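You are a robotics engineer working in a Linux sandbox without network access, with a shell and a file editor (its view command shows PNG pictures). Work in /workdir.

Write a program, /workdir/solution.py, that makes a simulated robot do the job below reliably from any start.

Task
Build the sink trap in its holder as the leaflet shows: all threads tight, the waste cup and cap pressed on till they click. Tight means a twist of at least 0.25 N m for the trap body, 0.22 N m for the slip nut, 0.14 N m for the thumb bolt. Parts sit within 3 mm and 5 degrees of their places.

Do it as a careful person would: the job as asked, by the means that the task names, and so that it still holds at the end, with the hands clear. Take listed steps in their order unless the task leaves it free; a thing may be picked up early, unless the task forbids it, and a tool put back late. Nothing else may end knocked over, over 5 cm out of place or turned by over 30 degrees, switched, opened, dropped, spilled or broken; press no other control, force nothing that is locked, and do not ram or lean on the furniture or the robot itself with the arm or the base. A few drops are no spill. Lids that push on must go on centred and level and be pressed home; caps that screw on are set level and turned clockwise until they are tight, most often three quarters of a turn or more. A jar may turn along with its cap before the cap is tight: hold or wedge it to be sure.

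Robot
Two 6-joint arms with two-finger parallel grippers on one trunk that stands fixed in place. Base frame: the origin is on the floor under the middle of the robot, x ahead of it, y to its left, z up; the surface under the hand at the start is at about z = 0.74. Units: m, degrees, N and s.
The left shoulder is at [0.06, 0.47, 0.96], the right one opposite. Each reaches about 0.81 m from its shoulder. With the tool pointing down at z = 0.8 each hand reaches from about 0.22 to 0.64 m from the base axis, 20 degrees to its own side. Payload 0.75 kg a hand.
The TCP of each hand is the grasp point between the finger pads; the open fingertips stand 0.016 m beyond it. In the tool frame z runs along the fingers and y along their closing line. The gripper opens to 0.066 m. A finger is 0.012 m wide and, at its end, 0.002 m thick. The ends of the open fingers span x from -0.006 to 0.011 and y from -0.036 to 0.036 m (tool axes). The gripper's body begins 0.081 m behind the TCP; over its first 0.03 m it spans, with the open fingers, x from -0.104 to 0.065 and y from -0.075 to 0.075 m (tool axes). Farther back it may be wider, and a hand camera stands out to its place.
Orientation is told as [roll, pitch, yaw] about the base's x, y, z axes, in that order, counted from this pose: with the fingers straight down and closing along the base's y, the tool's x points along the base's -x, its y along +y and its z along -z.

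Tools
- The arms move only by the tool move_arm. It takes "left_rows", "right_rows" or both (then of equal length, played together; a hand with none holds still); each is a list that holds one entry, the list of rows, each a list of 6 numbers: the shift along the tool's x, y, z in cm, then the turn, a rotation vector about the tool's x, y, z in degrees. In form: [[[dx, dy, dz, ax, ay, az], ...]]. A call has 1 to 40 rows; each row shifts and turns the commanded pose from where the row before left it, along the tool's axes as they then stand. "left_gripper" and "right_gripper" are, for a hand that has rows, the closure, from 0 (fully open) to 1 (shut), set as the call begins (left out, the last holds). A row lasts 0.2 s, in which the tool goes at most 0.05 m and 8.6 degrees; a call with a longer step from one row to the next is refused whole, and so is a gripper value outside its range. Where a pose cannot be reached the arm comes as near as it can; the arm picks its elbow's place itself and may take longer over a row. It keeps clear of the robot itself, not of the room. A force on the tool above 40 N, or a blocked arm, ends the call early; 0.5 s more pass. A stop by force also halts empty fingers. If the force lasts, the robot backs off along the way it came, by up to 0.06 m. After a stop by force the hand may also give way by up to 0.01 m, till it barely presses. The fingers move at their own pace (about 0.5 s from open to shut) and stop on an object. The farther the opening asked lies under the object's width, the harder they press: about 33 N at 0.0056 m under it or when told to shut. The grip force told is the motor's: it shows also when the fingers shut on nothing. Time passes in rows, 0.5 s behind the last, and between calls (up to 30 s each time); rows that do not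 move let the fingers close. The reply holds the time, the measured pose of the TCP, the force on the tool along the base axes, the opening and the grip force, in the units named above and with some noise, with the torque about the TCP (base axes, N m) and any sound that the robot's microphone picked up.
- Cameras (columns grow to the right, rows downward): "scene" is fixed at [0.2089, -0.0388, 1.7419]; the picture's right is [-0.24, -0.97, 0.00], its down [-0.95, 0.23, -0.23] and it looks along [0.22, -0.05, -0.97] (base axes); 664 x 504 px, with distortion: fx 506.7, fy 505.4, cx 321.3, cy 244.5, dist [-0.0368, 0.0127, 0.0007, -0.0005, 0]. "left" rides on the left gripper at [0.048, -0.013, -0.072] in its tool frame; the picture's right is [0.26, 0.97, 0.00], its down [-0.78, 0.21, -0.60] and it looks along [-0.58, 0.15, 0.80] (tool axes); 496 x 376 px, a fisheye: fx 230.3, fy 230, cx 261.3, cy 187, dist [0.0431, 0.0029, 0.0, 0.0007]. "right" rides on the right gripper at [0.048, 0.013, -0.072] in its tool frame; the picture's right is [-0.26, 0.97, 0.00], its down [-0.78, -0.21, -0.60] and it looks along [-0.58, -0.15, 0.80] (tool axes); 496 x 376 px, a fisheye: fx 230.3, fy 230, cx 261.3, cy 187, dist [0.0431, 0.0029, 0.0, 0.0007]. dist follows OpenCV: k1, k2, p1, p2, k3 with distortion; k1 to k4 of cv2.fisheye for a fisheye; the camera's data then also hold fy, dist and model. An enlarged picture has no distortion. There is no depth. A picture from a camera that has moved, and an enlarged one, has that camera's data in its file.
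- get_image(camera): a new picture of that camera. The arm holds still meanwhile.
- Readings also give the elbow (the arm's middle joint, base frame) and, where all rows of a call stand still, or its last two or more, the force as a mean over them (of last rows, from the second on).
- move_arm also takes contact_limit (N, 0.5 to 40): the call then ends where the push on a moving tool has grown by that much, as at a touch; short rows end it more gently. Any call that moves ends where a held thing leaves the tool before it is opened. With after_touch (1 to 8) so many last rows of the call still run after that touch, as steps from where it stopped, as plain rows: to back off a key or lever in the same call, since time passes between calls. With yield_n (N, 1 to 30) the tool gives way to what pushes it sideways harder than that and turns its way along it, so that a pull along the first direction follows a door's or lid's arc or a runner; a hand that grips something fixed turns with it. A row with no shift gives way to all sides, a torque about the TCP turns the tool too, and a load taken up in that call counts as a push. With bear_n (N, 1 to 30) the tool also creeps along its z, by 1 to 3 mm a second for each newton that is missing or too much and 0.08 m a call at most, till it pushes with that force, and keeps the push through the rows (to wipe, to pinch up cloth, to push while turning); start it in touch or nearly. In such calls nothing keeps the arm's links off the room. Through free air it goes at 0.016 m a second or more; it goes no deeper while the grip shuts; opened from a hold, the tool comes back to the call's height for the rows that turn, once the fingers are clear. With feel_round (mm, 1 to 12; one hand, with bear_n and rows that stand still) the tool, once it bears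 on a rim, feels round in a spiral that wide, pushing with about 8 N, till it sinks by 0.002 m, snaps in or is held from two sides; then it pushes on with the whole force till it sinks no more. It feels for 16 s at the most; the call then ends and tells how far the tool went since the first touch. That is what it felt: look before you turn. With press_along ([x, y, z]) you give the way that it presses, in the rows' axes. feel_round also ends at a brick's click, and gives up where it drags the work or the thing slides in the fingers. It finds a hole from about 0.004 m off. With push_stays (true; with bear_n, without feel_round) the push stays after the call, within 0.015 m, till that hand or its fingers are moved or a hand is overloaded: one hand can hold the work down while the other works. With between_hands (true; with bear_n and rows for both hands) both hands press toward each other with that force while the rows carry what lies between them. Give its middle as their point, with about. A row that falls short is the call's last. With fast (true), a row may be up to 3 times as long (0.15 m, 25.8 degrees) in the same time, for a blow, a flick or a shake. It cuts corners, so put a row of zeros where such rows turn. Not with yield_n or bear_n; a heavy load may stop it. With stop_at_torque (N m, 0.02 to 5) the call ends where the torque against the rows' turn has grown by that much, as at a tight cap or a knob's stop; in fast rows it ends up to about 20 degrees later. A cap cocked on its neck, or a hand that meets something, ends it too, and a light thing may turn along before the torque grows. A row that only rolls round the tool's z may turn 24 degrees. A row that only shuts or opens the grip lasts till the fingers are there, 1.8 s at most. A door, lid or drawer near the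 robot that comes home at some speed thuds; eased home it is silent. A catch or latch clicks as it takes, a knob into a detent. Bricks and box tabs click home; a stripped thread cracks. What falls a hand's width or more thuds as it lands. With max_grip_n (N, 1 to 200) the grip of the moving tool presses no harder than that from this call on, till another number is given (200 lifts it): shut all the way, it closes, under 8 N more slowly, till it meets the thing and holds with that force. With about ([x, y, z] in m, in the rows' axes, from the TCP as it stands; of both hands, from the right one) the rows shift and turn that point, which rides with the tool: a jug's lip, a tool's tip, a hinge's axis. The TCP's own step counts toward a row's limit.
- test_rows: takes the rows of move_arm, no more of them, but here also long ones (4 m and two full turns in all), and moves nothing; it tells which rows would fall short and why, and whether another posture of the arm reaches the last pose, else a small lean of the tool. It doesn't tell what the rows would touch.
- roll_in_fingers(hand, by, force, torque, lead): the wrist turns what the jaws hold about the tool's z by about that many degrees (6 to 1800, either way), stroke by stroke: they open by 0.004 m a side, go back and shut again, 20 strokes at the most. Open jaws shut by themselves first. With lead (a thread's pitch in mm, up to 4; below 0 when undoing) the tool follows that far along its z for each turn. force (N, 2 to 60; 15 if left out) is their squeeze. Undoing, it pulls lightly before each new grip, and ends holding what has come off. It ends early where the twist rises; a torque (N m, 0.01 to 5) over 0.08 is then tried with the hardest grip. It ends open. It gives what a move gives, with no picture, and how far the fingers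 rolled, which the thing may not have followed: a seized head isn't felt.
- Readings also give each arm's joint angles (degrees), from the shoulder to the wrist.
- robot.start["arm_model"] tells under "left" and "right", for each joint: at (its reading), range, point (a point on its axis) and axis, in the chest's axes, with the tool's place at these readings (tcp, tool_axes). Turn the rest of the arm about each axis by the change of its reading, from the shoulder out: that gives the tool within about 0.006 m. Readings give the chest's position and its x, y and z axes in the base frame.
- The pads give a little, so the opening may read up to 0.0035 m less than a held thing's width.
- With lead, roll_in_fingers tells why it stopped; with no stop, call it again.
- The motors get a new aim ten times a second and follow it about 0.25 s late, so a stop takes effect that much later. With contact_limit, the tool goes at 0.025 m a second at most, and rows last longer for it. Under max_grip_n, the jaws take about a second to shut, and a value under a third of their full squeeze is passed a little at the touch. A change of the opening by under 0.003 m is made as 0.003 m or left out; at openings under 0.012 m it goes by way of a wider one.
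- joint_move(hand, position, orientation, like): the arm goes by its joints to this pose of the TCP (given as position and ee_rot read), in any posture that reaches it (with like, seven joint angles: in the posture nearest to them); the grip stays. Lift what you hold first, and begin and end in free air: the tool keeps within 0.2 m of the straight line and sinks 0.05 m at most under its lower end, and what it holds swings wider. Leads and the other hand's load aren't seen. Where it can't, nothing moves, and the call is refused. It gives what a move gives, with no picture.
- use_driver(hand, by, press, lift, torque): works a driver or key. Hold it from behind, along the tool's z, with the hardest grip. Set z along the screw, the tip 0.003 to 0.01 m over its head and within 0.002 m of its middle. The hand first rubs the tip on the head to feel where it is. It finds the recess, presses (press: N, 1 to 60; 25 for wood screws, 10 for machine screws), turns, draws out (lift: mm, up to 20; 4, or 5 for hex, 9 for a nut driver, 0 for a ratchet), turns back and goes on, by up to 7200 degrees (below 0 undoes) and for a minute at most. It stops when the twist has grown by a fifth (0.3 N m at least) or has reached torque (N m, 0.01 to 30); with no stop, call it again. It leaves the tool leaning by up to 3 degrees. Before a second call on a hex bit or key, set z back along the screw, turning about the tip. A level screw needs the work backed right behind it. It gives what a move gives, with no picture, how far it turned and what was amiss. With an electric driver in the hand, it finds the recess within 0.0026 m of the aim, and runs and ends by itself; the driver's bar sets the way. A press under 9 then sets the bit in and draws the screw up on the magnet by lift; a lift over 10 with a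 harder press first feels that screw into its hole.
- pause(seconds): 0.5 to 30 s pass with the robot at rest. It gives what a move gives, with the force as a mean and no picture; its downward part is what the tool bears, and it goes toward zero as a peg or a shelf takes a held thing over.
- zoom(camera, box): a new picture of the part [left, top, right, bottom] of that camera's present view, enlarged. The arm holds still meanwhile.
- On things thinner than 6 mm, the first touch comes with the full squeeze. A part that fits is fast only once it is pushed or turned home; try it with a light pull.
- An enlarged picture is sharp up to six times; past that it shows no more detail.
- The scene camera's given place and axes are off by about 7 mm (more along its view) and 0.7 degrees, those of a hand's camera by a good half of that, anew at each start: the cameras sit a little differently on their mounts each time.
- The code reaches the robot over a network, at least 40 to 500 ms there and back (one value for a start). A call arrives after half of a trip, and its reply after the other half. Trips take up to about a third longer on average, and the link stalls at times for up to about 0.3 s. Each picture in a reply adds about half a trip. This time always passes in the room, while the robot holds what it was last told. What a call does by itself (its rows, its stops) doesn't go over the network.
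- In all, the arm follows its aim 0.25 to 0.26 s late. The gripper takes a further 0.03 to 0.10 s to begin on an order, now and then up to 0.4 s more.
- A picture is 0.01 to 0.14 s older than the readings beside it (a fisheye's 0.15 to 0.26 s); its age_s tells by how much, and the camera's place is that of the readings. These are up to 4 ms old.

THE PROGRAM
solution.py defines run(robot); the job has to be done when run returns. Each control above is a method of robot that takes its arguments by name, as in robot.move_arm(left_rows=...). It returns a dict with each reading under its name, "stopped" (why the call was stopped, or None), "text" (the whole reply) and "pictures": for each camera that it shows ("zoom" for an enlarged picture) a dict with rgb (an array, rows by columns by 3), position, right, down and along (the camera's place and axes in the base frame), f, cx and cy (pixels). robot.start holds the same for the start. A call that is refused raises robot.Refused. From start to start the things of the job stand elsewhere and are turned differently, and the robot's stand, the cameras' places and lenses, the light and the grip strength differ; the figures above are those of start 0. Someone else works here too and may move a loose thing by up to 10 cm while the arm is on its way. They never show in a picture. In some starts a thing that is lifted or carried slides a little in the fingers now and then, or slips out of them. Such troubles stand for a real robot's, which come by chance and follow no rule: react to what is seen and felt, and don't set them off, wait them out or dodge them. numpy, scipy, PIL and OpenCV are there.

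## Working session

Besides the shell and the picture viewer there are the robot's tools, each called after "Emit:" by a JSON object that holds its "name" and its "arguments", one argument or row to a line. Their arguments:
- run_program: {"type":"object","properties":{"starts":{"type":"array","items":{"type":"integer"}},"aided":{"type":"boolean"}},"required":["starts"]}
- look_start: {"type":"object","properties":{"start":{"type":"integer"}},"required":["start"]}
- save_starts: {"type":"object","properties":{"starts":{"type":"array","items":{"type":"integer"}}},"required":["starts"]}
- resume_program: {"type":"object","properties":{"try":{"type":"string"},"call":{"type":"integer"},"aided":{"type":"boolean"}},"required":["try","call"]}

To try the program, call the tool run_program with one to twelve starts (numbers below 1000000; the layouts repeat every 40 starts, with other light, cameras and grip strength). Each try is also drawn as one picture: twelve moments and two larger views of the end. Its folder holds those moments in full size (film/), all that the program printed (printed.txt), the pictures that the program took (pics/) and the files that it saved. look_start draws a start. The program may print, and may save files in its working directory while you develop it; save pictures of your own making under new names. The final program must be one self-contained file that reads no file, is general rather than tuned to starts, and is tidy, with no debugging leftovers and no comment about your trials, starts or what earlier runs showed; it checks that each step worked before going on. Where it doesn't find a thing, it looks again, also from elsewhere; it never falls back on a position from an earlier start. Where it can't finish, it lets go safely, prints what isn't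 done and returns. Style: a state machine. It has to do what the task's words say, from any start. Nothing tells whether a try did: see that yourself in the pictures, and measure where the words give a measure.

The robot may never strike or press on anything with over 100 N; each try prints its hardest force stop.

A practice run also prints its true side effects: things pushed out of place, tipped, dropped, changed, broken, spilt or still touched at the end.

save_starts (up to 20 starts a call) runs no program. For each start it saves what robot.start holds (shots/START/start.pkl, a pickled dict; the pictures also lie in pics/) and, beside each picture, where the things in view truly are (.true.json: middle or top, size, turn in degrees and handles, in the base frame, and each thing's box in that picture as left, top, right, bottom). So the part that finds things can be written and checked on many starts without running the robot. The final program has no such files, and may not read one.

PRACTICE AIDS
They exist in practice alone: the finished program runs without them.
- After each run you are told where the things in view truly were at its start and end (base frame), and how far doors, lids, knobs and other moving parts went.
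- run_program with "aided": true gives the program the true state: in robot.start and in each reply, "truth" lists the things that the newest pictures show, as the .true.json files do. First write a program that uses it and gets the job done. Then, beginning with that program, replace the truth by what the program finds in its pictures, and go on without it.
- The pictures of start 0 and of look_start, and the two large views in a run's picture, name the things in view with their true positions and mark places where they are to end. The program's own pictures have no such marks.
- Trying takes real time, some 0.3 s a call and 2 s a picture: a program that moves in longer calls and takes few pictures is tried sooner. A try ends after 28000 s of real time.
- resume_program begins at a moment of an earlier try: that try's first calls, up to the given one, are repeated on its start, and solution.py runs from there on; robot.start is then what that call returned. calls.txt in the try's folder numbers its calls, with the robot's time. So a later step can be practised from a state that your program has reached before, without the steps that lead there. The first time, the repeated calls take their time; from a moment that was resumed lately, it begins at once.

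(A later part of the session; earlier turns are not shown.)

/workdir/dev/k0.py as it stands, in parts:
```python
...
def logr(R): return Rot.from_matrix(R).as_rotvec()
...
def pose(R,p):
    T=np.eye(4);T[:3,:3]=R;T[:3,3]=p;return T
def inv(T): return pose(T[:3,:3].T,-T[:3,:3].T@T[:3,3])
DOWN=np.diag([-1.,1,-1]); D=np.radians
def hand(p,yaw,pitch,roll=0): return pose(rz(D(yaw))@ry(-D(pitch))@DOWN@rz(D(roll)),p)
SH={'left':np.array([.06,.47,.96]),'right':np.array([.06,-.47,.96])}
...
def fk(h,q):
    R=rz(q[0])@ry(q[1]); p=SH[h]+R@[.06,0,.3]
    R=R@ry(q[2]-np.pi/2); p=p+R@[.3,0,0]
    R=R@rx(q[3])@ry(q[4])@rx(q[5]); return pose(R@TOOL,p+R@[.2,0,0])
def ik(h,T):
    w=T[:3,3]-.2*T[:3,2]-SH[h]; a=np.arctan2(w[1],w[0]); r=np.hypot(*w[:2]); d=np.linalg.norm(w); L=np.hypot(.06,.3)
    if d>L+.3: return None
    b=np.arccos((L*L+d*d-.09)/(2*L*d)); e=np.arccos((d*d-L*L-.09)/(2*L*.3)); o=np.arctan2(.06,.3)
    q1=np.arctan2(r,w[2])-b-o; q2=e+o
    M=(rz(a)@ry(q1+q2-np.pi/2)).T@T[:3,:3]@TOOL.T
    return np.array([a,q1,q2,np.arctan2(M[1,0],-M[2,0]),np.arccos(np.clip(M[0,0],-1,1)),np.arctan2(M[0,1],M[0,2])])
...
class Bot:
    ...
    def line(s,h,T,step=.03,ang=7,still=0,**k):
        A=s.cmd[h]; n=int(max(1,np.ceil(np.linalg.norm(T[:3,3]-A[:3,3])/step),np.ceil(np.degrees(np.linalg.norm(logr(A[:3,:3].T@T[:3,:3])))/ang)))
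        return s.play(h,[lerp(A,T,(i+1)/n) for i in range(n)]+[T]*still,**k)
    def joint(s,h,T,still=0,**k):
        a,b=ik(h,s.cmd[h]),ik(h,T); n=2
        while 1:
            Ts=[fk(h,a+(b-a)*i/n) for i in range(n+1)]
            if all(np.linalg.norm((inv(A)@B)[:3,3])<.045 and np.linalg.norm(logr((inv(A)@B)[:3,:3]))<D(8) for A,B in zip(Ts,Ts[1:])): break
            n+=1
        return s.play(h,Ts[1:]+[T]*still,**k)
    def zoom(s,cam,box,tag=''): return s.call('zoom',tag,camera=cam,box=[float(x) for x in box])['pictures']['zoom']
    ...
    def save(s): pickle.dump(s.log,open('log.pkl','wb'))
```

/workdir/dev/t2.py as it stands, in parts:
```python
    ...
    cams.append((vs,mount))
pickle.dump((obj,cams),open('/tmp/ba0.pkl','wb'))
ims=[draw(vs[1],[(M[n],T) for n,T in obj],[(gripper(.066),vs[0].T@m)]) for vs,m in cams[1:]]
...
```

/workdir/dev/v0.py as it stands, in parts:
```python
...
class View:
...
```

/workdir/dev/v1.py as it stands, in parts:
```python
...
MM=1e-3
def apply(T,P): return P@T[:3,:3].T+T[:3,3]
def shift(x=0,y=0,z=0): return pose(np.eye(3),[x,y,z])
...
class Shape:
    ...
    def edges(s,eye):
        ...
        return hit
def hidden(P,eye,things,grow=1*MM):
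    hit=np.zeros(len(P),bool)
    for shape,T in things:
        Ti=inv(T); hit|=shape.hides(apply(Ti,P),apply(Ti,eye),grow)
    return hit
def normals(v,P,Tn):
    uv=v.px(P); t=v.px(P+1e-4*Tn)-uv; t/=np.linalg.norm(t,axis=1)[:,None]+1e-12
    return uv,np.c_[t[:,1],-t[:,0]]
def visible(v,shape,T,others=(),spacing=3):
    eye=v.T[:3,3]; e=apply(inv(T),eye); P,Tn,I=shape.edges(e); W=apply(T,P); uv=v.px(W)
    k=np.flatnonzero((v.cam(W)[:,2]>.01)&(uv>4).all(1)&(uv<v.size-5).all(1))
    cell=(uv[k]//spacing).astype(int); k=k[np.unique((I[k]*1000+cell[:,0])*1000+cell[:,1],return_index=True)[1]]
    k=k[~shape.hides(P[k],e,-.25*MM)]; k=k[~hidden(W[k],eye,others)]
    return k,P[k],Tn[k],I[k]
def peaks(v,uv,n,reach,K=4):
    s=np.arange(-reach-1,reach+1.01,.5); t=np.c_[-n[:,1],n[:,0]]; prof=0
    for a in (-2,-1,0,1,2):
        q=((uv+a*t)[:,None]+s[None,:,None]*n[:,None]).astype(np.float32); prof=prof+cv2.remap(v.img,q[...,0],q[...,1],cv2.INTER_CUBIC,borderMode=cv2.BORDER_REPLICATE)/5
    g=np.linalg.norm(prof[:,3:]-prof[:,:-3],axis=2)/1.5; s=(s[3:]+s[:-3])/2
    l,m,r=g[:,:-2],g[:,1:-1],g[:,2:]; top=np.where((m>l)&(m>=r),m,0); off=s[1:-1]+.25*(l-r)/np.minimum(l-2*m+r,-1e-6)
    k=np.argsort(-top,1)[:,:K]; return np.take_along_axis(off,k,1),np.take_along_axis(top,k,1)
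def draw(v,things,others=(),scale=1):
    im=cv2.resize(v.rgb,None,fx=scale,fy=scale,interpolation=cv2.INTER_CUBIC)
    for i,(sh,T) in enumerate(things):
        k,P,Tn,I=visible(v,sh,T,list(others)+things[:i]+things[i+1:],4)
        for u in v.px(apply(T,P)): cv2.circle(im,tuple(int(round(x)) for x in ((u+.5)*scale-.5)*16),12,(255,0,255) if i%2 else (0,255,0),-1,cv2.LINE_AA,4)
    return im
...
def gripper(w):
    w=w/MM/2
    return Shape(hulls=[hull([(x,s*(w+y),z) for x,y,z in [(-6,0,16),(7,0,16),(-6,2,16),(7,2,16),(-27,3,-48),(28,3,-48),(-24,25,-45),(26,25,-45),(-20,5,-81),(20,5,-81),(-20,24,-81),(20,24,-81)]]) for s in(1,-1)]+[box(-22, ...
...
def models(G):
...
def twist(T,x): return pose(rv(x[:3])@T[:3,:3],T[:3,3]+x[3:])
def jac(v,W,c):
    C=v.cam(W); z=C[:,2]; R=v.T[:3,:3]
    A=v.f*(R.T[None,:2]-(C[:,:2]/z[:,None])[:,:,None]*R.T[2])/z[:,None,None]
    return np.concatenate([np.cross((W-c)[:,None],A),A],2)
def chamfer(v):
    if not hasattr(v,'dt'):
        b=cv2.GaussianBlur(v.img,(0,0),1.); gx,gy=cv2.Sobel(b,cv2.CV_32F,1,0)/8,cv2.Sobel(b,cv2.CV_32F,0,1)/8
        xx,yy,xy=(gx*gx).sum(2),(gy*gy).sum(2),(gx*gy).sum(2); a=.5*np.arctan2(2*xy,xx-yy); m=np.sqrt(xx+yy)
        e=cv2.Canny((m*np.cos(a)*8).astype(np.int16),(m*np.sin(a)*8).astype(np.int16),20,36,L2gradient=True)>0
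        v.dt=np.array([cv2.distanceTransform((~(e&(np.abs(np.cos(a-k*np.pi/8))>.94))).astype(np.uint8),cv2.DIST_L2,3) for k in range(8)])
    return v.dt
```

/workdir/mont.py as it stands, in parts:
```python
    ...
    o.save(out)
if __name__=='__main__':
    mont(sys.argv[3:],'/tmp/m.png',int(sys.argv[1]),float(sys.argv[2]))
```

View /tmp/m.png

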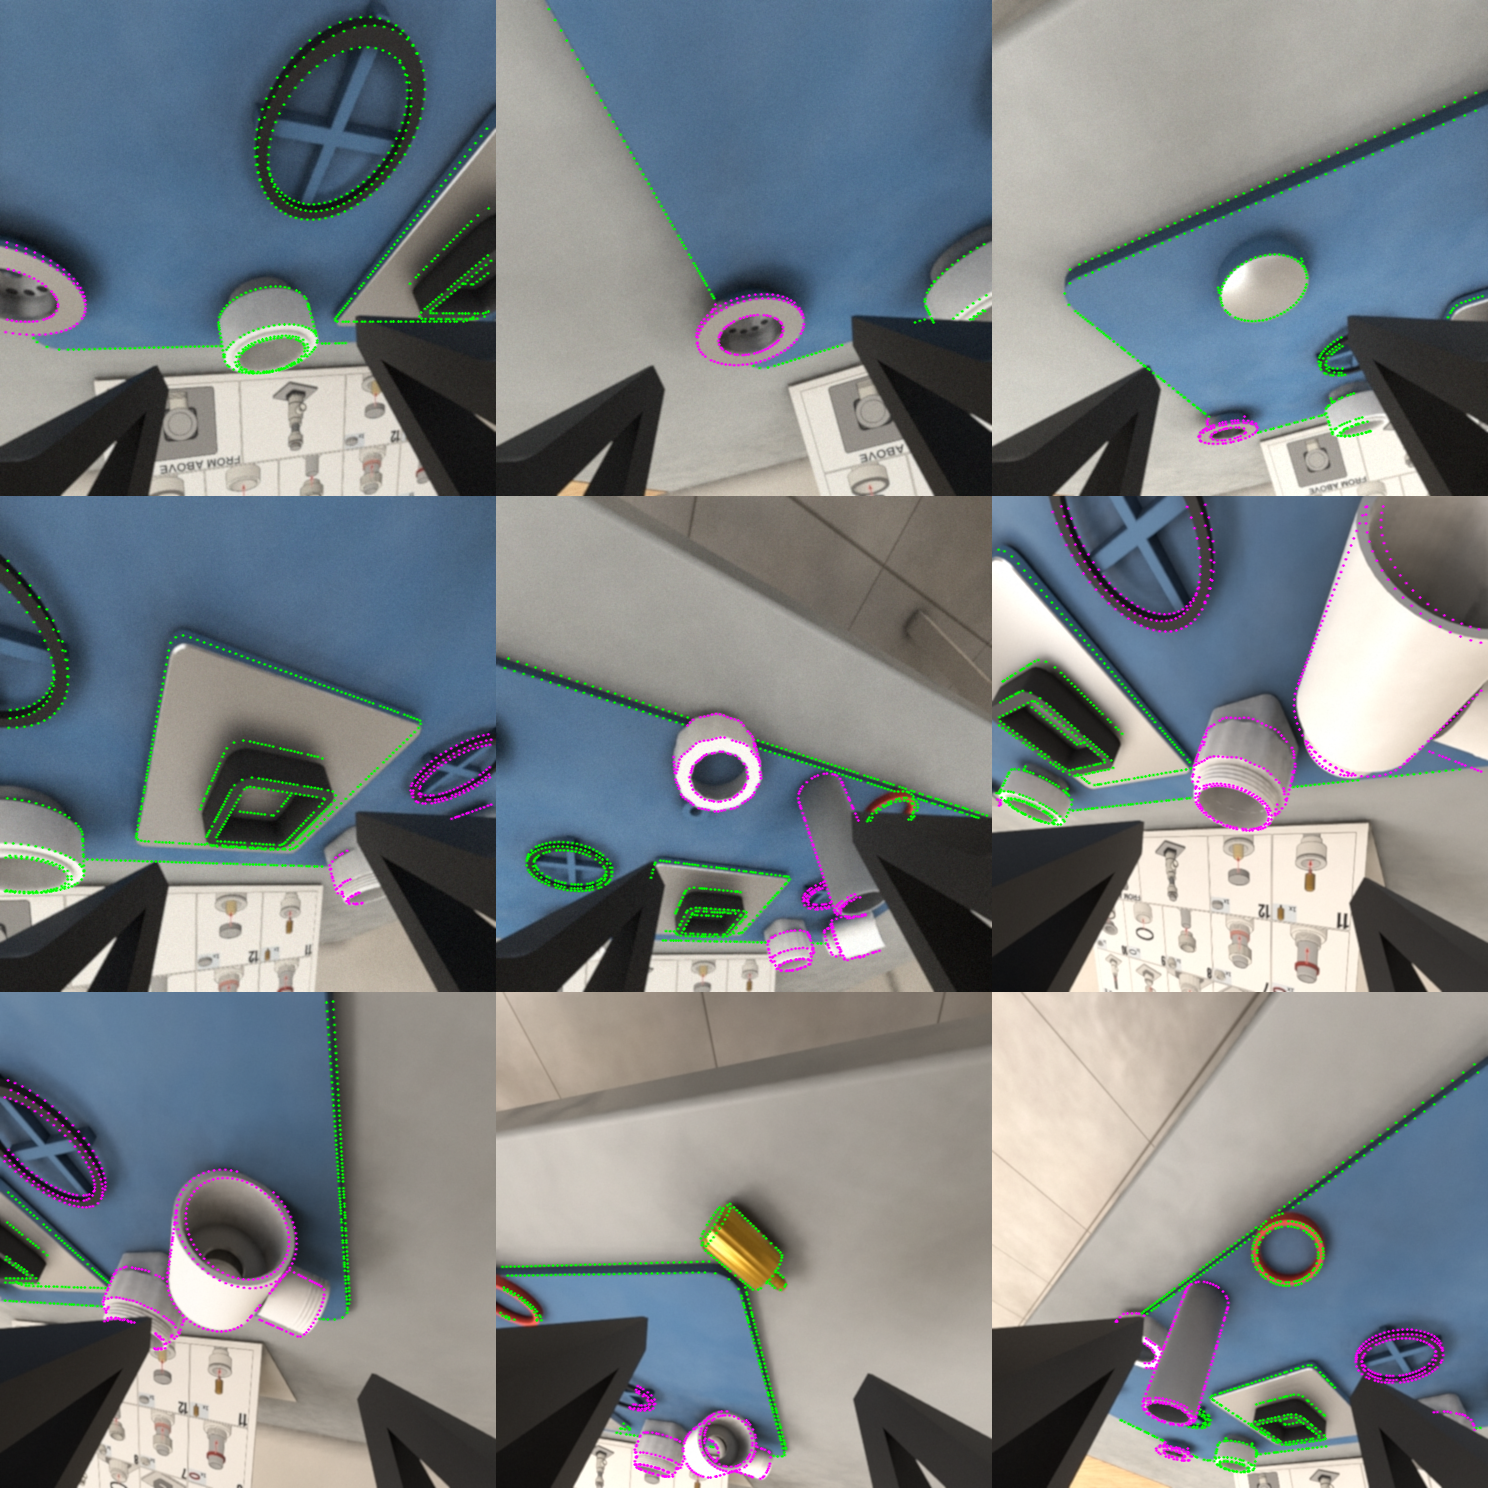

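```bash
cd /workdir/dev; sed -i 's/def hidden(P,eye,things,grow=1\*MM):/def hidden(P,eye,things,grow=-.2*MM):/' v1.py
sed -i 's/return Shape(hulls=\[hull(\[(x,s\*(w+y),z) for x,y,z in \(.*\)\]) for s in(1,-1)\]+/return Shape(hulls=[hull([(x,s*(w+y),z) for x,y,z in \1])+[0,0,0,3] for s in(1,-1)]+/' v1.py
cat > ba.py <<'E'
from v1 import *
np.set_printoptions(precision=2,suppress=True,linewidth=200)
def ba(G,obj,cams,free,prior,sched=((8,4),(6,2.5),(4,1.5),(3,1),(3,.7),(3,.6)),gs=1.5):
    G=dict(G); G0=dict(G); nd=len(free); N=nd+6*len(obj)+6*len(cams); acc=np.zeros(N)
    sig=np.r_[[gs*MM]*nd,np.concatenate(prior),np.tile([.03]*3+[.02]*3,len(cams))]
    for reach,s in sched:
        M=models(G); M2=[models({**G,k:G[k]+.01}) for k in free]; rows=[]
        for ci,(vs,mount) in enumerate(cams):
            for v in vs:
                ex=[] if mount is None else [(gripper(.066),v.T@mount)]
                for oi,(n,T) in enumerate(obj):
                    k,P,Tn,I=visible(v,M[n],T,ex+[(M[a],b) for j,(a,b) in enumerate(obj) if j!=oi],4)
                    if len(k)<8: continue
                    W=apply(T,P); uv,nn=normals(v,W,Tn@T[:3,:3].T); off,st=peaks(v,uv,nn,reach)
                    J=np.zeros((len(k),N)); Jo=np.einsum('nk,nkj->nj',nn,jac(v,W,T[:3,3]))
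                    J[:,nd+6*oi:nd+6*oi+6]=Jo; c=nd+6*len(obj)+6*ci; J[:,c:c+6]=-np.einsum('nk,nkj->nj',nn,jac(v,W,v.T[:3,3]))
                    e=apply(inv(T),v.T[:3,3]); P0=M[n].edges(e)[0][k]
                    for j in range(nd):
                        if free[j] in DEP[n]: J[:,j]=(Jo[:,3:]*((M2[j][n].edges(e)[0][k]-P0)@T[:3,:3].T)).sum(1)/(.01*MM)
                    rows.append((J,off,st))
        J,off,st=[np.vstack(a) for a in zip(*rows)]; x=np.zeros(N)
        for it in range(5):
            r=off-(J@x)[:,None]; w=np.maximum(st-1,0)/(st+4)*np.exp(-r*r/2/s/s); tot=w.sum(1); w=w/(tot+.1)[:,None]; ww=w.sum(1); t=(w*off).sum(1)
            H=(J*ww[:,None]).T@J/s**2/4+np.diag(sig**-2.); x=np.linalg.solve(H,J.T@t/s**2/4-acc/sig**2)
        acc+=x
        for j,k in enumerate(free): G[k]+=x[j]/MM
        for oi in range(len(obj)): obj[oi][1]=twist(obj[oi][1],x[nd+6*oi:nd+6*oi+6])
        for ci,(vs,_) in enumerate(cams):
            c=nd+6*len(obj)+6*ci; T=twist(vs[0].T,x[c:c+6])
            for v in vs: v.T=T
        print(s,len(ww),round(ww.mean(),3),round(np.sqrt((w*r*r).sum()/w.sum()),3))
    sd=np.sqrt(np.diag(np.linalg.inv(H)))[:nd]/MM
    print(', '.join(f'{k}={G[k]:.2f}({d:.2f})' for k,d in zip(free,sd)))
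    return G
M0=models(G); DEP={n:set() for n in M0}
for k in G:
    M1=models({**G,k:G[k]+.01})
    for n in M0:
        if not np.allclose(M0[n].edges(np.array([.1,.2,.3]))[0],M1[n].edges(np.array([.1,.2,.3]))[0],atol=1e-9): DEP[n].add(k)
if __name__=='__main__':
    obj,cams=pickle.load(open('/tmp/ba0.pkl','rb'))
    G.update(pz=8,cz=28)
    flat=[1e-5,1e-5,.1,.002,.002,1e-5]
    prior=[np.array([1e-6]*6) if n=='board' else np.array([.05]*3+[.003]*3) if n in('body','bolt') else np.array([1e-5,1e-5,1e-5,.002,.002,.001]) if n=='ring' else np.array(flat) for n,_ in obj]
    free=[k for k in G if any(k in d for d in DEP.values()) and k not in('by',)]
    G=ba(G,obj,cams,free,prior)
    for n,T in obj: print(n,T[:3,3]*1000,np.degrees(logr(T[:3,:3])))
    pickle.dump((G,obj,cams),open('/tmp/ba1.pkl','wb')); M=models(G)
    ims=[draw(vs[1],[(M[n],T) for n,T in obj],[(gripper(.066),vs[0].T@m)],2)[y:y+600,x:x+660] for (vs,m),(x,y) in zip([cams[i] for i in (1,3,4,6,7,9)],[(300,250),(150,300),(200,200),(200,200),(200,300),(100,330)])]
    cv2.imwrite('/tmp/m.png',np.vstack([np.hstack(ims[i:i+3]) for i in (0,3)])[...,::-1])
E
export OMP_NUM_THREADS=1 OPENBLAS_NUM_THREADS=1; time python3 ba.py
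```

```text
4 18562 0.943 2.889
2.5 18888 0.927 1.923
1.5 18892 0.903 1.129
1 18797 0.876 0.748
0.7 18653 0.842 0.546
0.6 18652 0.822 0.481
bx0=-175.12(0.04), bx1=105.02(0.07), br=14.51(0.31), bt=6.61(0.08), ph=64.97(0.02), pr=6.00(0.28), pz=9.78(0.06), co=30.53(0.03), cr=10.02(0.34), cz=28.25(0.07), ci=24.53(0.04), cb=22.98(0.07), ri=24.50(0.02), ro=28.48(0.02), rh=3.58(0.06), s_f=20.96(0.09), s_fr=4.52(0.53), s_z0=22.41(0.15), s_r=28.20(0.03), s_a=0.17(0.06), s_z1=44.25(0.12), s_n=24.01(0.11), s_t=21.54(0.05), s_i=20.82(0.05), b_r=28.56(0.03), b_i=25.33(0.06), b_z=53.52(0.08), b_c=25.90(0.43), b_zs=55.11(0.16), b_n=20.00(0.12), b_t=20.26(0.12), b_ni=16.06(0.46), o_r=15.30(0.07), o_z=35.90(0.11), o_x=57.76(0.12), o_i=13.00(1.50), t_r=15.96(0.03), t_t=14.62(0.05), t_i=12.88(0.05), w_i=17.18(0.03), w_o=20.00(0.03), w_h=7.07(0.12), n_r=24.13(0.03), n_a=0.54(0.05), n_i=16.04(0.04), n_ia=0.21(0.08), c_s=19.76(0.12), c_z0=15.26(0.11), c_r=28.55(0.03), c_z1=38.24(0.09), c_t=23.13(0.05), c_i=20.53(0.05), st_r=30.05(0.03), st_i=18.27(0.05), st_z=16.98(0.11), st_b=17.94(0.11), k_r=21.01(0.04), k_z=11.22(0.14), h_r=9.38(0.05), h_z=11.82(0.12), h_t=8.63(0.30), h_s=2.82(0.11)
board [ 502.5 -115.   748. ] [ 0. -0. -0.]
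ring [457.66   9.96 755.49] [-0.  0. -0.]
ring [ 457.39 -240.07  755.86] [ 0.  0. -0.]
sed [552.6    9.93 748.  ] [0.   0.   2.39]
cup [ 552.54 -240.19  748.  ] [ 0.  0. -0.]
tube [343.49 -81.16 748.  ] [-0. -0.  0.]
washer [344.61 -11.07 748.  ] [-0. -0.  0.]
nut [ 339.75 -160.92  748.  ] [-0.    0.   15.51]
cap [ 362.45 -291.2   748.  ] [-0. -0. -0.]
strainer [ 532.57 -368.22  748.  ] [0. 0. 0.]
bolt [334.17 173.25 750.39] [ 105.97   37.17 -104.15]
body [489.61 110.31 775.8 ] [82.39 42.55 41.32]
real	0m14.772s
user	0m10.874s
sys	0m3.893s
```

View /tmp/m.png

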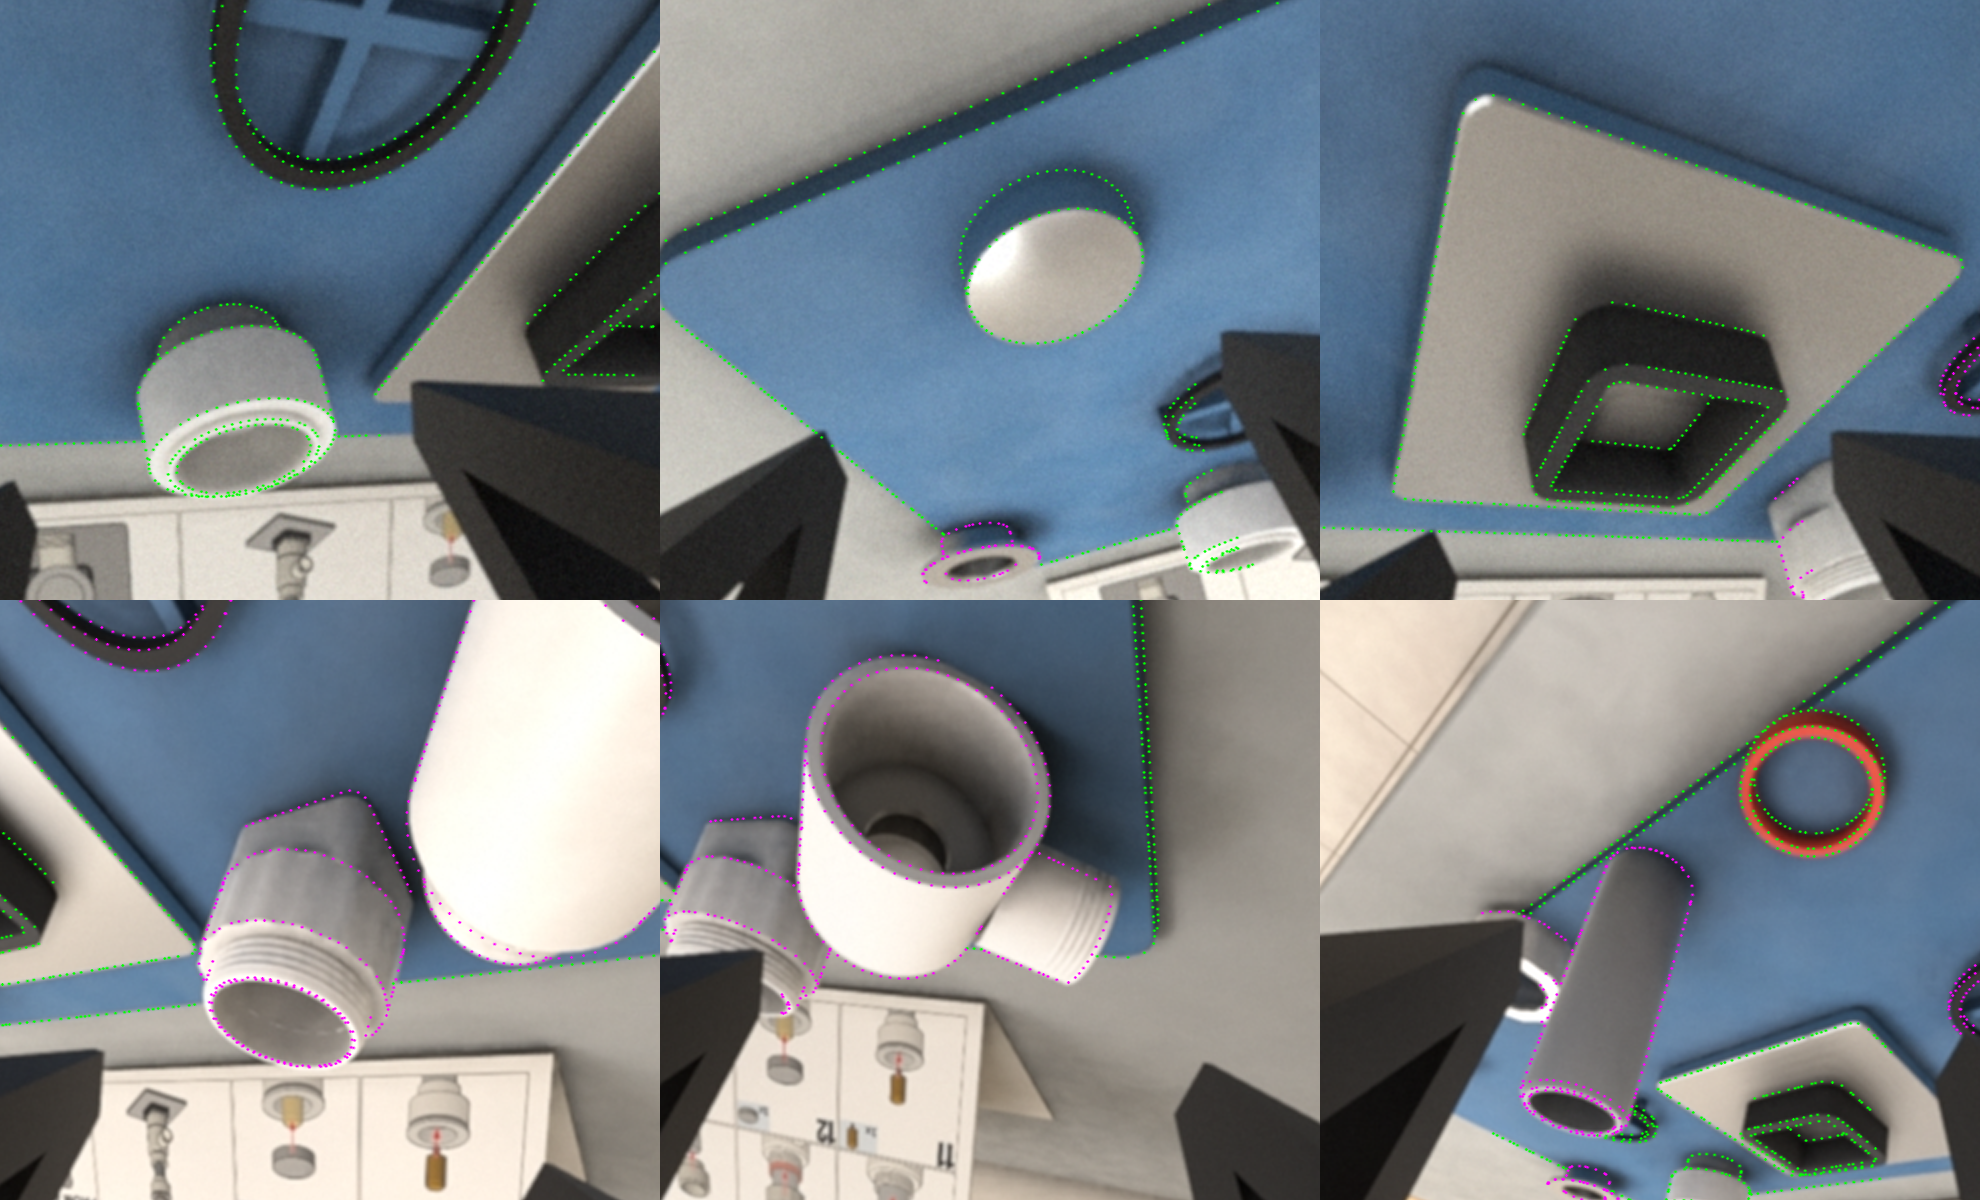

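```bash
cd /workdir; cat > dev/x2.py <<'E'
def run(robot):
    b=Bot(robot); rng=np.random.default_rng(1)
    c=np.array([t for t in b.truth if t['name']=='trap holder'][0]['centre'])
    try:
        b.joint('left',hand([.35,.5,1.05],0,0)); b.joint('right',hand([.35,-.5,1.05],0,0))
        for h in SH:
            for i in range(14):
                while 1:
                    p=np.array([c[0]+rng.uniform(-.14,.03),c[1]+rng.uniform(-.1,.1)+np.sign(SH[h][1])*.08,rng.uniform(.9,1.0)])
                    az=np.degrees(np.arctan2(*(p-SH[h])[1::-1])); T=hand(p,az+rng.uniform(-55,55),rng.uniform(0,45),rng.choice([0,0,0,rng.uniform(-60,60)])); q=ik(h,T)
                    if q is not None and q[2]>D(30) and q[4]>D(25) and q[4]<D(115) and abs(q[5])<D(160): break
                b.joint(h,T,still=2); b.zoom(h,[70,0,450,260],'cal')
                for j in range(2):
                    q=q+D(rng.choice([-1,1],6)*rng.uniform(.3,2,6)); b.line(h,fk(h,q),step=.01,ang=1.5,still=2); b.zoom(h,[70,0,450,260],'cal')
            b.joint(h,hand([.35,SH[h][1],1.05],0,0))
    finally: b.save()
E
cat dev/k0.py dev/x2.py > solution.py
```

```text
(no output)
```

Emit:
{"name": "run_program", "arguments": {
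  "starts": [0,4,8],
  "aided": true
}}

```text
start 0: the program ran to its end; ended at 189 s after 172 calls; force stops 0; side effects: none; picture: runs/007_start0/film.png
truly, at the start (base frame, m): sediment cup middle [0.553, 0.01, 0.776], turned -90.0 degrees; sealing ring middle [0.458, 0.01, 0.757], turned -90.0 degrees; dip tube middle [0.344, -0.081, 0.795], turned 86.0 degrees; red washer middle [0.345, -0.011, 0.751], turned -49.0 degrees; sealing ring middle [0.458, -0.24, 0.757], turned -90.0 degrees; waste strainer middle [0.533, -0.368, 0.756], turned 129.0 degrees; trap body middle [0.526, 0.102, 0.776], turned 51.0 degrees; slip nut middle [0.34, -0.161, 0.758], turned 0.0 degrees; waste cup middle [0.553, -0.24, 0.768], turned -90.0 degrees; thumb bolt middle [0.318, 0.16, 0.75], turned 129.0 degrees; waste cap middle [0.363, -0.291, 0.755], turned 10.0 degrees; blue work board middle [0.468, -0.115, 0.751], turned -90.0 degrees; trap holder middle [0.503, -0.115, 0.762], turned -90.0 degrees
truly, at the end (base frame, m): sediment cup middle [0.553, 0.01, 0.776], turned -90.0 degrees; sealing ring middle [0.458, 0.01, 0.757], turned -90.0 degrees; dip tube middle [0.344, -0.081, 0.795], turned 86.0 degrees; red washer middle [0.345, -0.011, 0.751], turned -49.0 degrees; sealing ring middle [0.458, -0.24, 0.757], turned -90.0 degrees; waste strainer middle [0.533, -0.368, 0.756], turned 129.0 degrees; trap body middle [0.526, 0.102, 0.776], turned 51.0 degrees; slip nut middle [0.34, -0.161, 0.758], turned 0.0 degrees; waste cup middle [0.553, -0.24, 0.768], turned -90.0 degrees; thumb bolt middle [0.318, 0.16, 0.75], turned 129.0 degrees; waste cap middle [0.363, -0.291, 0.755], turned 10.0 degrees

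start 4: the program ran to its end; ended at 210 s after 172 calls; force stops 0; side effects: none; picture: runs/007_start4/film.png
truly, at the start (base frame, m): sediment cup middle [0.553, 0.11, 0.776], turned -90.0 degrees; sealing ring middle [0.458, 0.11, 0.757], turned -90.0 degrees; dip tube middle [0.338, 0.184, 0.795], turned -66.0 degrees; red washer middle [0.377, 0.082, 0.751], turned 8.0 degrees; sealing ring middle [0.458, -0.14, 0.757], turned -90.0 degrees; waste strainer middle [0.554, -0.291, 0.754], turned 92.0 degrees; trap body middle [0.538, 0.205, 0.782], turned -90.0 degrees; slip nut middle [0.324, -0.06, 0.757], turned -32.0 degrees; waste cup middle [0.553, -0.14, 0.768], turned -90.0 degrees; thumb bolt middle [0.402, -0.028, 0.758], turned 80.0 degrees; waste cap middle [0.372, -0.243, 0.755], turned -166.0 degrees; blue work board middle [0.468, -0.015, 0.751], turned -90.0 degrees; trap holder middle [0.503, -0.015, 0.762], turned -90.0 degrees
truly, at the end (base frame, m): sediment cup middle [0.553, 0.11, 0.776], turned -90.0 degrees; sealing ring middle [0.458, 0.11, 0.757], turned -90.0 degrees; dip tube middle [0.338, 0.184, 0.795], turned -66.0 degrees; red washer middle [0.377, 0.082, 0.751], turned 8.0 degrees; sealing ring middle [0.458, -0.14, 0.757], turned -90.0 degrees; waste strainer middle [0.554, -0.291, 0.754], turned 92.0 degrees; trap body middle [0.538, 0.205, 0.782], turned -90.0 degrees; slip nut middle [0.324, -0.06, 0.757], turned -32.0 degrees; waste cup middle [0.553, -0.14, 0.768], turned -90.0 degrees; thumb bolt middle [0.402, -0.028, 0.758], turned 80.0 degrees; waste cap middle [0.372, -0.243, 0.755], turned -166.0 degrees

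start 8: the program ran to its end; ended at 188 s after 172 calls; force stops 0; side effects: none; picture: runs/007_start8/film.png
truly, at the start (base frame, m): sediment cup middle [0.503, 0.16, 0.776], turned -90.0 degrees; sealing ring middle [0.408, 0.16, 0.757], turned -90.0 degrees; dip tube middle [0.391, 0.297, 0.795], turned -128.0 degrees; red washer middle [0.271, -0.004, 0.749], turned 70.0 degrees; sealing ring middle [0.408, -0.09, 0.757], turned -90.0 degrees; waste strainer middle [0.519, -0.192, 0.756], turned 16.0 degrees; trap body middle [0.488, 0.255, 0.782], turned -90.0 degrees; slip nut middle [0.291, 0.082, 0.758], turned 24.0 degrees; waste cup middle [0.503, -0.09, 0.768], turned -90.0 degrees; thumb bolt middle [0.286, -0.09, 0.758], turned -141.0 degrees; waste cap middle [0.303, -0.185, 0.755], turned 167.0 degrees; blue work board middle [0.418, 0.035, 0.751], turned -90.0 degrees; trap holder middle [0.453, 0.035, 0.762], turned -90.0 degrees
truly, at the end (base frame, m): sediment cup middle [0.503, 0.16, 0.776], turned -90.0 degrees; sealing ring middle [0.408, 0.16, 0.757], turned -90.0 degrees; dip tube middle [0.391, 0.297, 0.795], turned -128.0 degrees; red washer middle [0.271, -0.004, 0.749], turned 70.0 degrees; sealing ring middle [0.408, -0.09, 0.757], turned -90.0 degrees; waste strainer middle [0.519, -0.192, 0.756], turned 16.0 degrees; trap body middle [0.488, 0.255, 0.782], turned -90.0 degrees; slip nut middle [0.291, 0.082, 0.758], turned 24.0 degrees; waste cup middle [0.503, -0.09, 0.768], turned -90.0 degrees; thumb bolt middle [0.286, -0.09, 0.758], turned -141.0 degrees; waste cap middle [0.303, -0.185, 0.755], turned 167.0 degrees
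```

```bash
ls /workdir/runs
```

```text
003_start0
004_start0
005_start0
006_start0
007_start0
007_start4
007_start8
```

```bash
cd /workdir/dev; cat > v2.py <<'E'
from v1 import *
G.update(br=15,bt=7,pr=6,pz=9.8,co=30.5,cr=10,cz=28.1,ci=24.5,cb=22.7,rh=3.8,s_f=21.3,s_z0=22.2,s_r=28,s_a=.5,s_n=24,b_i=25.3,b_z=53.5,b_zs=55.5,b_n=20,b_t=19,b_ni=16.3,o_r=15.3,o_x=57.8,t_r=16,t_t=14.6,w_i=17.2,n_r=24.1,n_i=16.1,n_ia=.25,c_s=19.8,c_z0=15.2,c_t=22.6,c_i=20.5,st_r=30,st_i=18.3,st_z=15,st_b=19,k_z=11.2,h_r=9.6,h_z=12,h_s=2.9)
M=models(G); rng=np.random.default_rng(0)
def outline(v,things,others,spacing):
    W,Tn=[],[]
    for i,(sh,T) in enumerate(things):
        k,P,t,I=visible(v,sh,T,list(others)+things[:i]+things[i+1:],spacing); W.append(apply(T,P)); Tn.append(t@T[:3,:3].T)
    W,Tn=np.vstack(W),np.vstack(Tn); return (W,)+normals(v,W,Tn)
def coarse(vs,things,others,c,cov,rounds=7):
    F=shift(*c); loc=[(sh,inv(F)@T) for sh,T in things]; Lc=np.linalg.cholesky(cov+1e-14*np.eye(6)); z=np.zeros(6); spread=1.
    for it in range(rounds):
        Z=rng.normal(size=(1500,6)).astype(np.float32)*spread; Z[0]=0; sc=0
        for v in vs:
            dt=chamfer(v); W,uv,nn=outline(v,[(sh,F@T) for sh,T in loc],others,12)
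            if len(W)<3: continue
            J=(jac(v,W,F[:3,3])@Lc).astype(np.float32); b=np.round(np.arctan2(nn[:,1],nn[:,0])/np.pi*8).astype(int)%8
            tau=max(2.5,.5*spread*np.median(np.linalg.norm(J,axis=2))); q=(uv[:,:,None].astype(np.float32)+.5+J@Z.T).astype(np.int32)
            d=dt[b[:,None],np.clip(q[:,1],0,v.size[1]-1),np.clip(q[:,0],0,v.size[0]-1)]; sc=sc+np.maximum(0,1-d/tau).sum(0)
        step=Z[np.argsort(-(sc-.5*((z+Z)**2).sum(1)))[:10]].mean(0); z+=step; F=twist(F,Lc@step); spread*=.65
    return F
def fine(vs,things,others,c,cov,F=None,sched=((5,2),(3,1),(3,.6))):
    F0=shift(*c); F=F0 if F is None else F; loc=[(sh,inv(F0)@T) for sh,T in things]; P=np.linalg.inv(cov+1e-14*np.eye(6))
    for reach,s in sched:
        rows=[]
        for v in vs:
            W,uv,nn=outline(v,[(sh,F@T) for sh,T in loc],others,4)
            if len(W): rows.append((np.einsum('nk,nkj->nj',nn,jac(v,W,F[:3,3])),)+peaks(v,uv,nn,reach))
        J,off,st=[np.vstack(a) for a in zip(*rows)]; x=np.zeros(6); acc=np.r_[logr(F[:3,:3]),F[:3,3]-c]
        for it in range(6):
            r=off-(J@x)[:,None]; w=np.maximum(st-1,0)/(st+4)*np.exp(-r*r/2/s/s); w=w/(w.sum(1)+.1)[:,None]; ww=w.sum(1)
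            H=(J*ww[:,None]).T@J/s**2/6; x=np.linalg.solve(H+P,J.T@(w*off).sum(1)/s**2/6-P@acc)
        F=twist(F,x)
    return F,H,ww.mean(),len(ww)
def locate(vs,things,others,cov,rounds=7):
    c=vs[0].T[:3,3].copy(); F=coarse(vs,things,others,c,cov,rounds); F,H,q,n=fine(vs,things,others,c,cov,F)
    T=shift(*c)@inv(F)@vs[0].T
    for v in vs: v.T=T
    return H,q,n
NAMES={'sediment cup':'sed','sealing ring':'ring','dip tube':'tube','red washer':'washer','waste strainer':'strainer','trap body':'body','slip nut':'nut','waste cup':'cup','thumb bolt':'bolt','waste cap':'cap'}
def readpose(r,h): return pose(Rot.from_euler('xyz',r[h+'_ee_rot'],degrees=True).as_matrix()@DOWN,r[h+'_position'])
E
cat > t3.py <<'E'
from v2 import *
import sys,time
np.set_printoptions(precision=2,suppress=True,linewidth=200)
TT=pickle.load(open('../T.pkl','rb')); out={}
for s in (0,4,8):
    L=pickle.load(open(f'../runs/007_start{s}/log.pkl','rb')); c=np.array(TT[s]['trap holder']['centre'])-[.0005,0,0]
    things=[(M['board'],shift(c[0],c[1],.748))]+[(M['ring'],shift(c[0]-.045,c[1]+y,.7555)) for y in(-.125,.125)]
    for h in SH:
        E=np.eye(4); rec=[]; t=time.time(); cov=np.diag([.06]*3+[.01]*3)**2
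        for i,e in enumerate([e for e in L if e['tag']=='cal' and e['k']['camera']==h]):
            v=View(e['r']['pictures']['zoom']); H=readpose(e['last'],h); mount=inv(v.told)@H; best=None
            for tr in range(3):
                v.T=v.told@E; I,q,n=locate([v],things,[(gripper(.066),v.T@mount)],cov*(1 if i%3==0 else .3))
                if best is None or q>best[1]: best=(I,q,n,v.T)
                if q>.6: break
            I,q,n,v.T=best
            if q>.55: E=inv(v.told)@v.T; cov=np.diag([.025]*3+[.006]*3)**2
            rec.append(dict(T=v.T,told=v.told,I=I,q=q,n=n,H=H,cmd=e['cmd'][h],j=e['last'][h+'_joint angles'],F=e['last'][h+'_ft_force']))
        out[s,h]=rec; print(s,h,round(time.time()-t),np.array([r['q'] for r in rec]))
pickle.dump(out,open('/tmp/cal.pkl','wb'))
for r in out[0,'right'][:24]:
    q0=ik('right',r['H']); Ht=r['T']@inv(r['told'])@r['H']; q1=ik('right',Ht); sd=np.sqrt(np.diag(np.linalg.inv(r['I'])))
    print(np.degrees(q0).round(),'cmd-read',np.degrees(ik('right',r['cmd'])-q0),'true-read',None if q1 is None else np.degrees(q1-q0),round(np.degrees(sd[:3].max()),2),round(sd[3:].max()*1e3,2))
E
export OMP_NUM_THREADS=1 OPENBLAS_NUM_THREADS=1; time python3 t3.py
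```

```text
0 left 8 [0.84 0.85 0.85 0.4  0.38 0.38 0.82 0.83 0.82 0.79 0.83 0.83 0.79 0.79 0.79 0.82 0.82 0.82 0.76 0.79 0.78 0.78 0.81 0.8  0.84 0.84 0.84 0.82 0.84 0.85 0.78 0.78 0.78 0.81 0.81 0.81 0.81 0.8  0.8
 0.79 0.78 0.78]
0 right 6 [0.84 0.84 0.84 0.74 0.77 0.75 0.8  0.81 0.81 0.79 0.79 0.79 0.78 0.78 0.78 0.8  0.78 0.8  0.78 0.79 0.8  0.81 0.82 0.8  0.78 0.78 0.79 0.81 0.81 0.8  0.79 0.8  0.79 0.79 0.79 0.79 0.85 0.85 0.84
 0.84 0.83 0.84]
4 left 7 [0.87 0.87 0.86 0.86 0.85 0.85 0.88 0.88 0.88 0.85 0.86 0.85 0.85 0.86 0.86 0.88 0.87 0.87 0.87 0.87 0.87 0.86 0.85 0.84 0.87 0.88 0.89 0.83 0.86 0.85 0.84 0.83 0.84 0.87 0.85 0.86 0.87 0.86 0.87
 0.86 0.86 0.86]
4 right 7 [0.86 0.86 0.85 0.85 0.85 0.84 0.86 0.86 0.87 0.86 0.85 0.87 0.84 0.84 0.84 0.85 0.85 0.85 0.84 0.84 0.84 0.86 0.86 0.86 0.83 0.84 0.83 0.86 0.87 0.87 0.82 0.82 0.81 0.84 0.85 0.84 0.83 0.83 0.85
 0.84 0.84 0.84]
8 left 6 [0.86 0.86 0.86 0.84 0.83 0.84 0.86 0.85 0.86 0.84 0.84 0.84 0.86 0.84 0.83 0.85 0.85 0.85 0.85 0.84 0.83 0.86 0.87 0.86 0.84 0.85 0.84 0.84 0.86 0.86 0.83 0.84 0.84 0.86 0.85 0.85 0.85 0.84 0.83
 0.83 0.83 0.83]
8 right 6 [0.84 0.84 0.83 0.73 0.83 0.84 0.62 0.61 0.62 0.84 0.85 0.85 0.85 0.86 0.85 0.85 0.85 0.85 0.84 0.84 0.83 0.86 0.86 0.86 0.82 0.83 0.82 0.84 0.85 0.88 0.75 0.75 0.8  0.84 0.84 0.85 0.81 0.84 0.84
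 0.84 0.83 0.84]
[ 35.  16.  89.  -0.  75. -87.] cmd-read [-0.01  0.69 -0.69  0.18  0.13 -0.51] true-read [-1.14 -1.71  0.9   4.31 -1.54 -1.16] 0.15 0.84
[ 37.  17.  87.  -2.  76. -88.] cmd-read [ 0.1   0.69 -0.75 -0.02  0.59 -0.45] true-read [-1.09 -1.65  0.84  4.32 -1.52 -1.09] 0.14 0.82
[ 38.  18.  88.  -1.  75. -89.] cmd-read [-0.04  0.49  0.39  0.67 -0.09 -0.58] true-read [-1.03 -1.66  0.87  4.29 -1.56 -1.07] 0.12 0.66
[37. 13. 89. -2. 67. 10.] cmd-read [-0.03 -1.51  0.39  0.09 -0.23  0.41] true-read [-0.98 -2.34  1.78  3.52 -1.92 -0.71] 0.19 1.05
[36. 13. 90. -4. 67. 12.] cmd-read [-0.21 -0.27  0.1   0.19  0.04  0.12] true-read [-1.18 -2.21  1.49  3.78 -1.67 -0.94] 0.19 1.02
[36. 14. 92. -5. 67. 12.] cmd-read [-0.15  0.65 -0.06  0.1   0.4   0.05] true-read [-1.08 -2.19  1.23  3.85 -1.51 -0.81] 0.2 1.06
[ 32.  12. 108. -32.  37.  40.] cmd-read [-0.26 -1.34  0.18 -0.14 -0.3  -0.17] true-read [-0.8  -2.46  2.07  3.21 -1.66 -0.09] 0.14 0.51
[ 33.  11. 107. -33.  39.  38.] cmd-read [ 0.24 -1.6   0.04 -0.25 -0.31  0.15] true-read [-0.76 -2.51  2.12  3.2  -1.72 -0.16] 0.15 0.56
[ 35.  11. 107. -35.  38.  37.] cmd-read [-0.01 -1.44 -0.54  0.4  -0.37 -0.48] true-read [-0.71 -2.63  2.18  3.18 -1.65 -0.08] 0.15 0.58
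[ 38.   9. 103. -15.  45.  31.] cmd-read [ 0.07 -1.1  -0.75  0.21  0.25 -0.17] true-read [-1.17 -2.53  1.99  3.85 -1.86 -0.95] 0.16 0.71
[ 36.   9. 102. -13.  47.  30.] cmd-read [-0.15 -0.77 -0.61  0.22  0.37 -0.  ] true-read [-1.14 -2.53  1.9   3.86 -1.67 -0.95] 0.16 0.74
[ 38.   8. 102. -13.  49.  31.] cmd-read [ 0.09 -1.31 -0.03  0.43  0.41 -0.09] true-read [-1.16 -2.49  1.8   3.94 -1.66 -1.07] 0.17 0.78
[ 43.  16.  95.   5.  53. -20.] cmd-read [ 0.19  0.38 -0.41  0.45  0.24  0.05] true-read [-1.19 -2.1   1.45  3.94 -1.73 -0.91] 0.16 0.74
[ 43.  16.  93.   4.  53. -20.] cmd-read [-0.21 -0.19 -0.26  0.55  0.07 -0.42] true-read [-1.07 -2.16  1.61  3.82 -1.86 -0.75] 0.16 0.71
[ 44.  17.  94.   3.  51. -21.] cmd-read [-0.    0.5   0.24  0.3  -0.01 -0.39] true-read [-1.04 -2.1   1.49  3.8  -1.83 -0.71] 0.15 0.66
[ 36.  17.  89. -10.  53.  22.] cmd-read [-0.21 -1.52 -0.23  0.28 -0.24  0.08] true-read [-1.17 -2.58  2.28  3.83 -2.04 -0.92] 0.17 0.76
[ 37.  16.  91. -10.  55.  22.] cmd-read [ 0.09  0.29  0.16  0.27  0.3  -0.36] true-read [-1.14 -2.37  1.91  3.88 -1.84 -0.97] 0.17 0.79
[ 38.  18.  90. -11.  54.  22.] cmd-read [ 0.11  0.57 -0.19  0.18 -0.32 -0.01] true-read [-1.13 -2.44  2.1   3.86 -1.98 -0.97] 0.18 0.81
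[49. 16. 84. -5. 76. 15.] cmd-read [-0.28 -1.57 -0.52  0.74  0.18 -0.65] true-read [-1.18 -1.84  0.95  4.   -1.36 -1.11] 0.19 1.06
[48. 14. 85. -3. 77. 14.] cmd-read [-0.4  -1.56  0.36  0.59  0.2  -0.62] true-read [-1.32 -1.66  0.6   4.05 -1.14 -1.21] 0.22 1.24
[48. 14. 85. -3. 77. 12.] cmd-read [ 0.07  0.17 -0.15  0.28 -0.4  -0.43] true-read [-1.32 -1.51  0.4   4.13 -1.   -1.18] 0.21 1.18
[ 31.  18.  84.   6.  69. -39.] cmd-read [-0.02  0.49  0.06  0.11 -0.07  0.15] true-read [-1.51 -1.91  1.3   4.22 -1.65 -1.49] 0.17 0.91
[ 33.  19.  84.   7.  68. -38.] cmd-read [ 0.12 -0.7  -0.38  0.34 -0.18 -0.14] true-read [-1.5  -1.99  1.48  4.27 -1.78 -1.51] 0.17 0.91
[ 35.  18.  84.   8.  69. -37.] cmd-read [ 0.15  0.34  0.06  0.29  0.31 -0.05] true-read [-1.56 -1.88  1.22  4.31 -1.61 -1.59] 0.17 0.91
real	0m40.306s
user	0m38.956s
sys	0m1.658s
```

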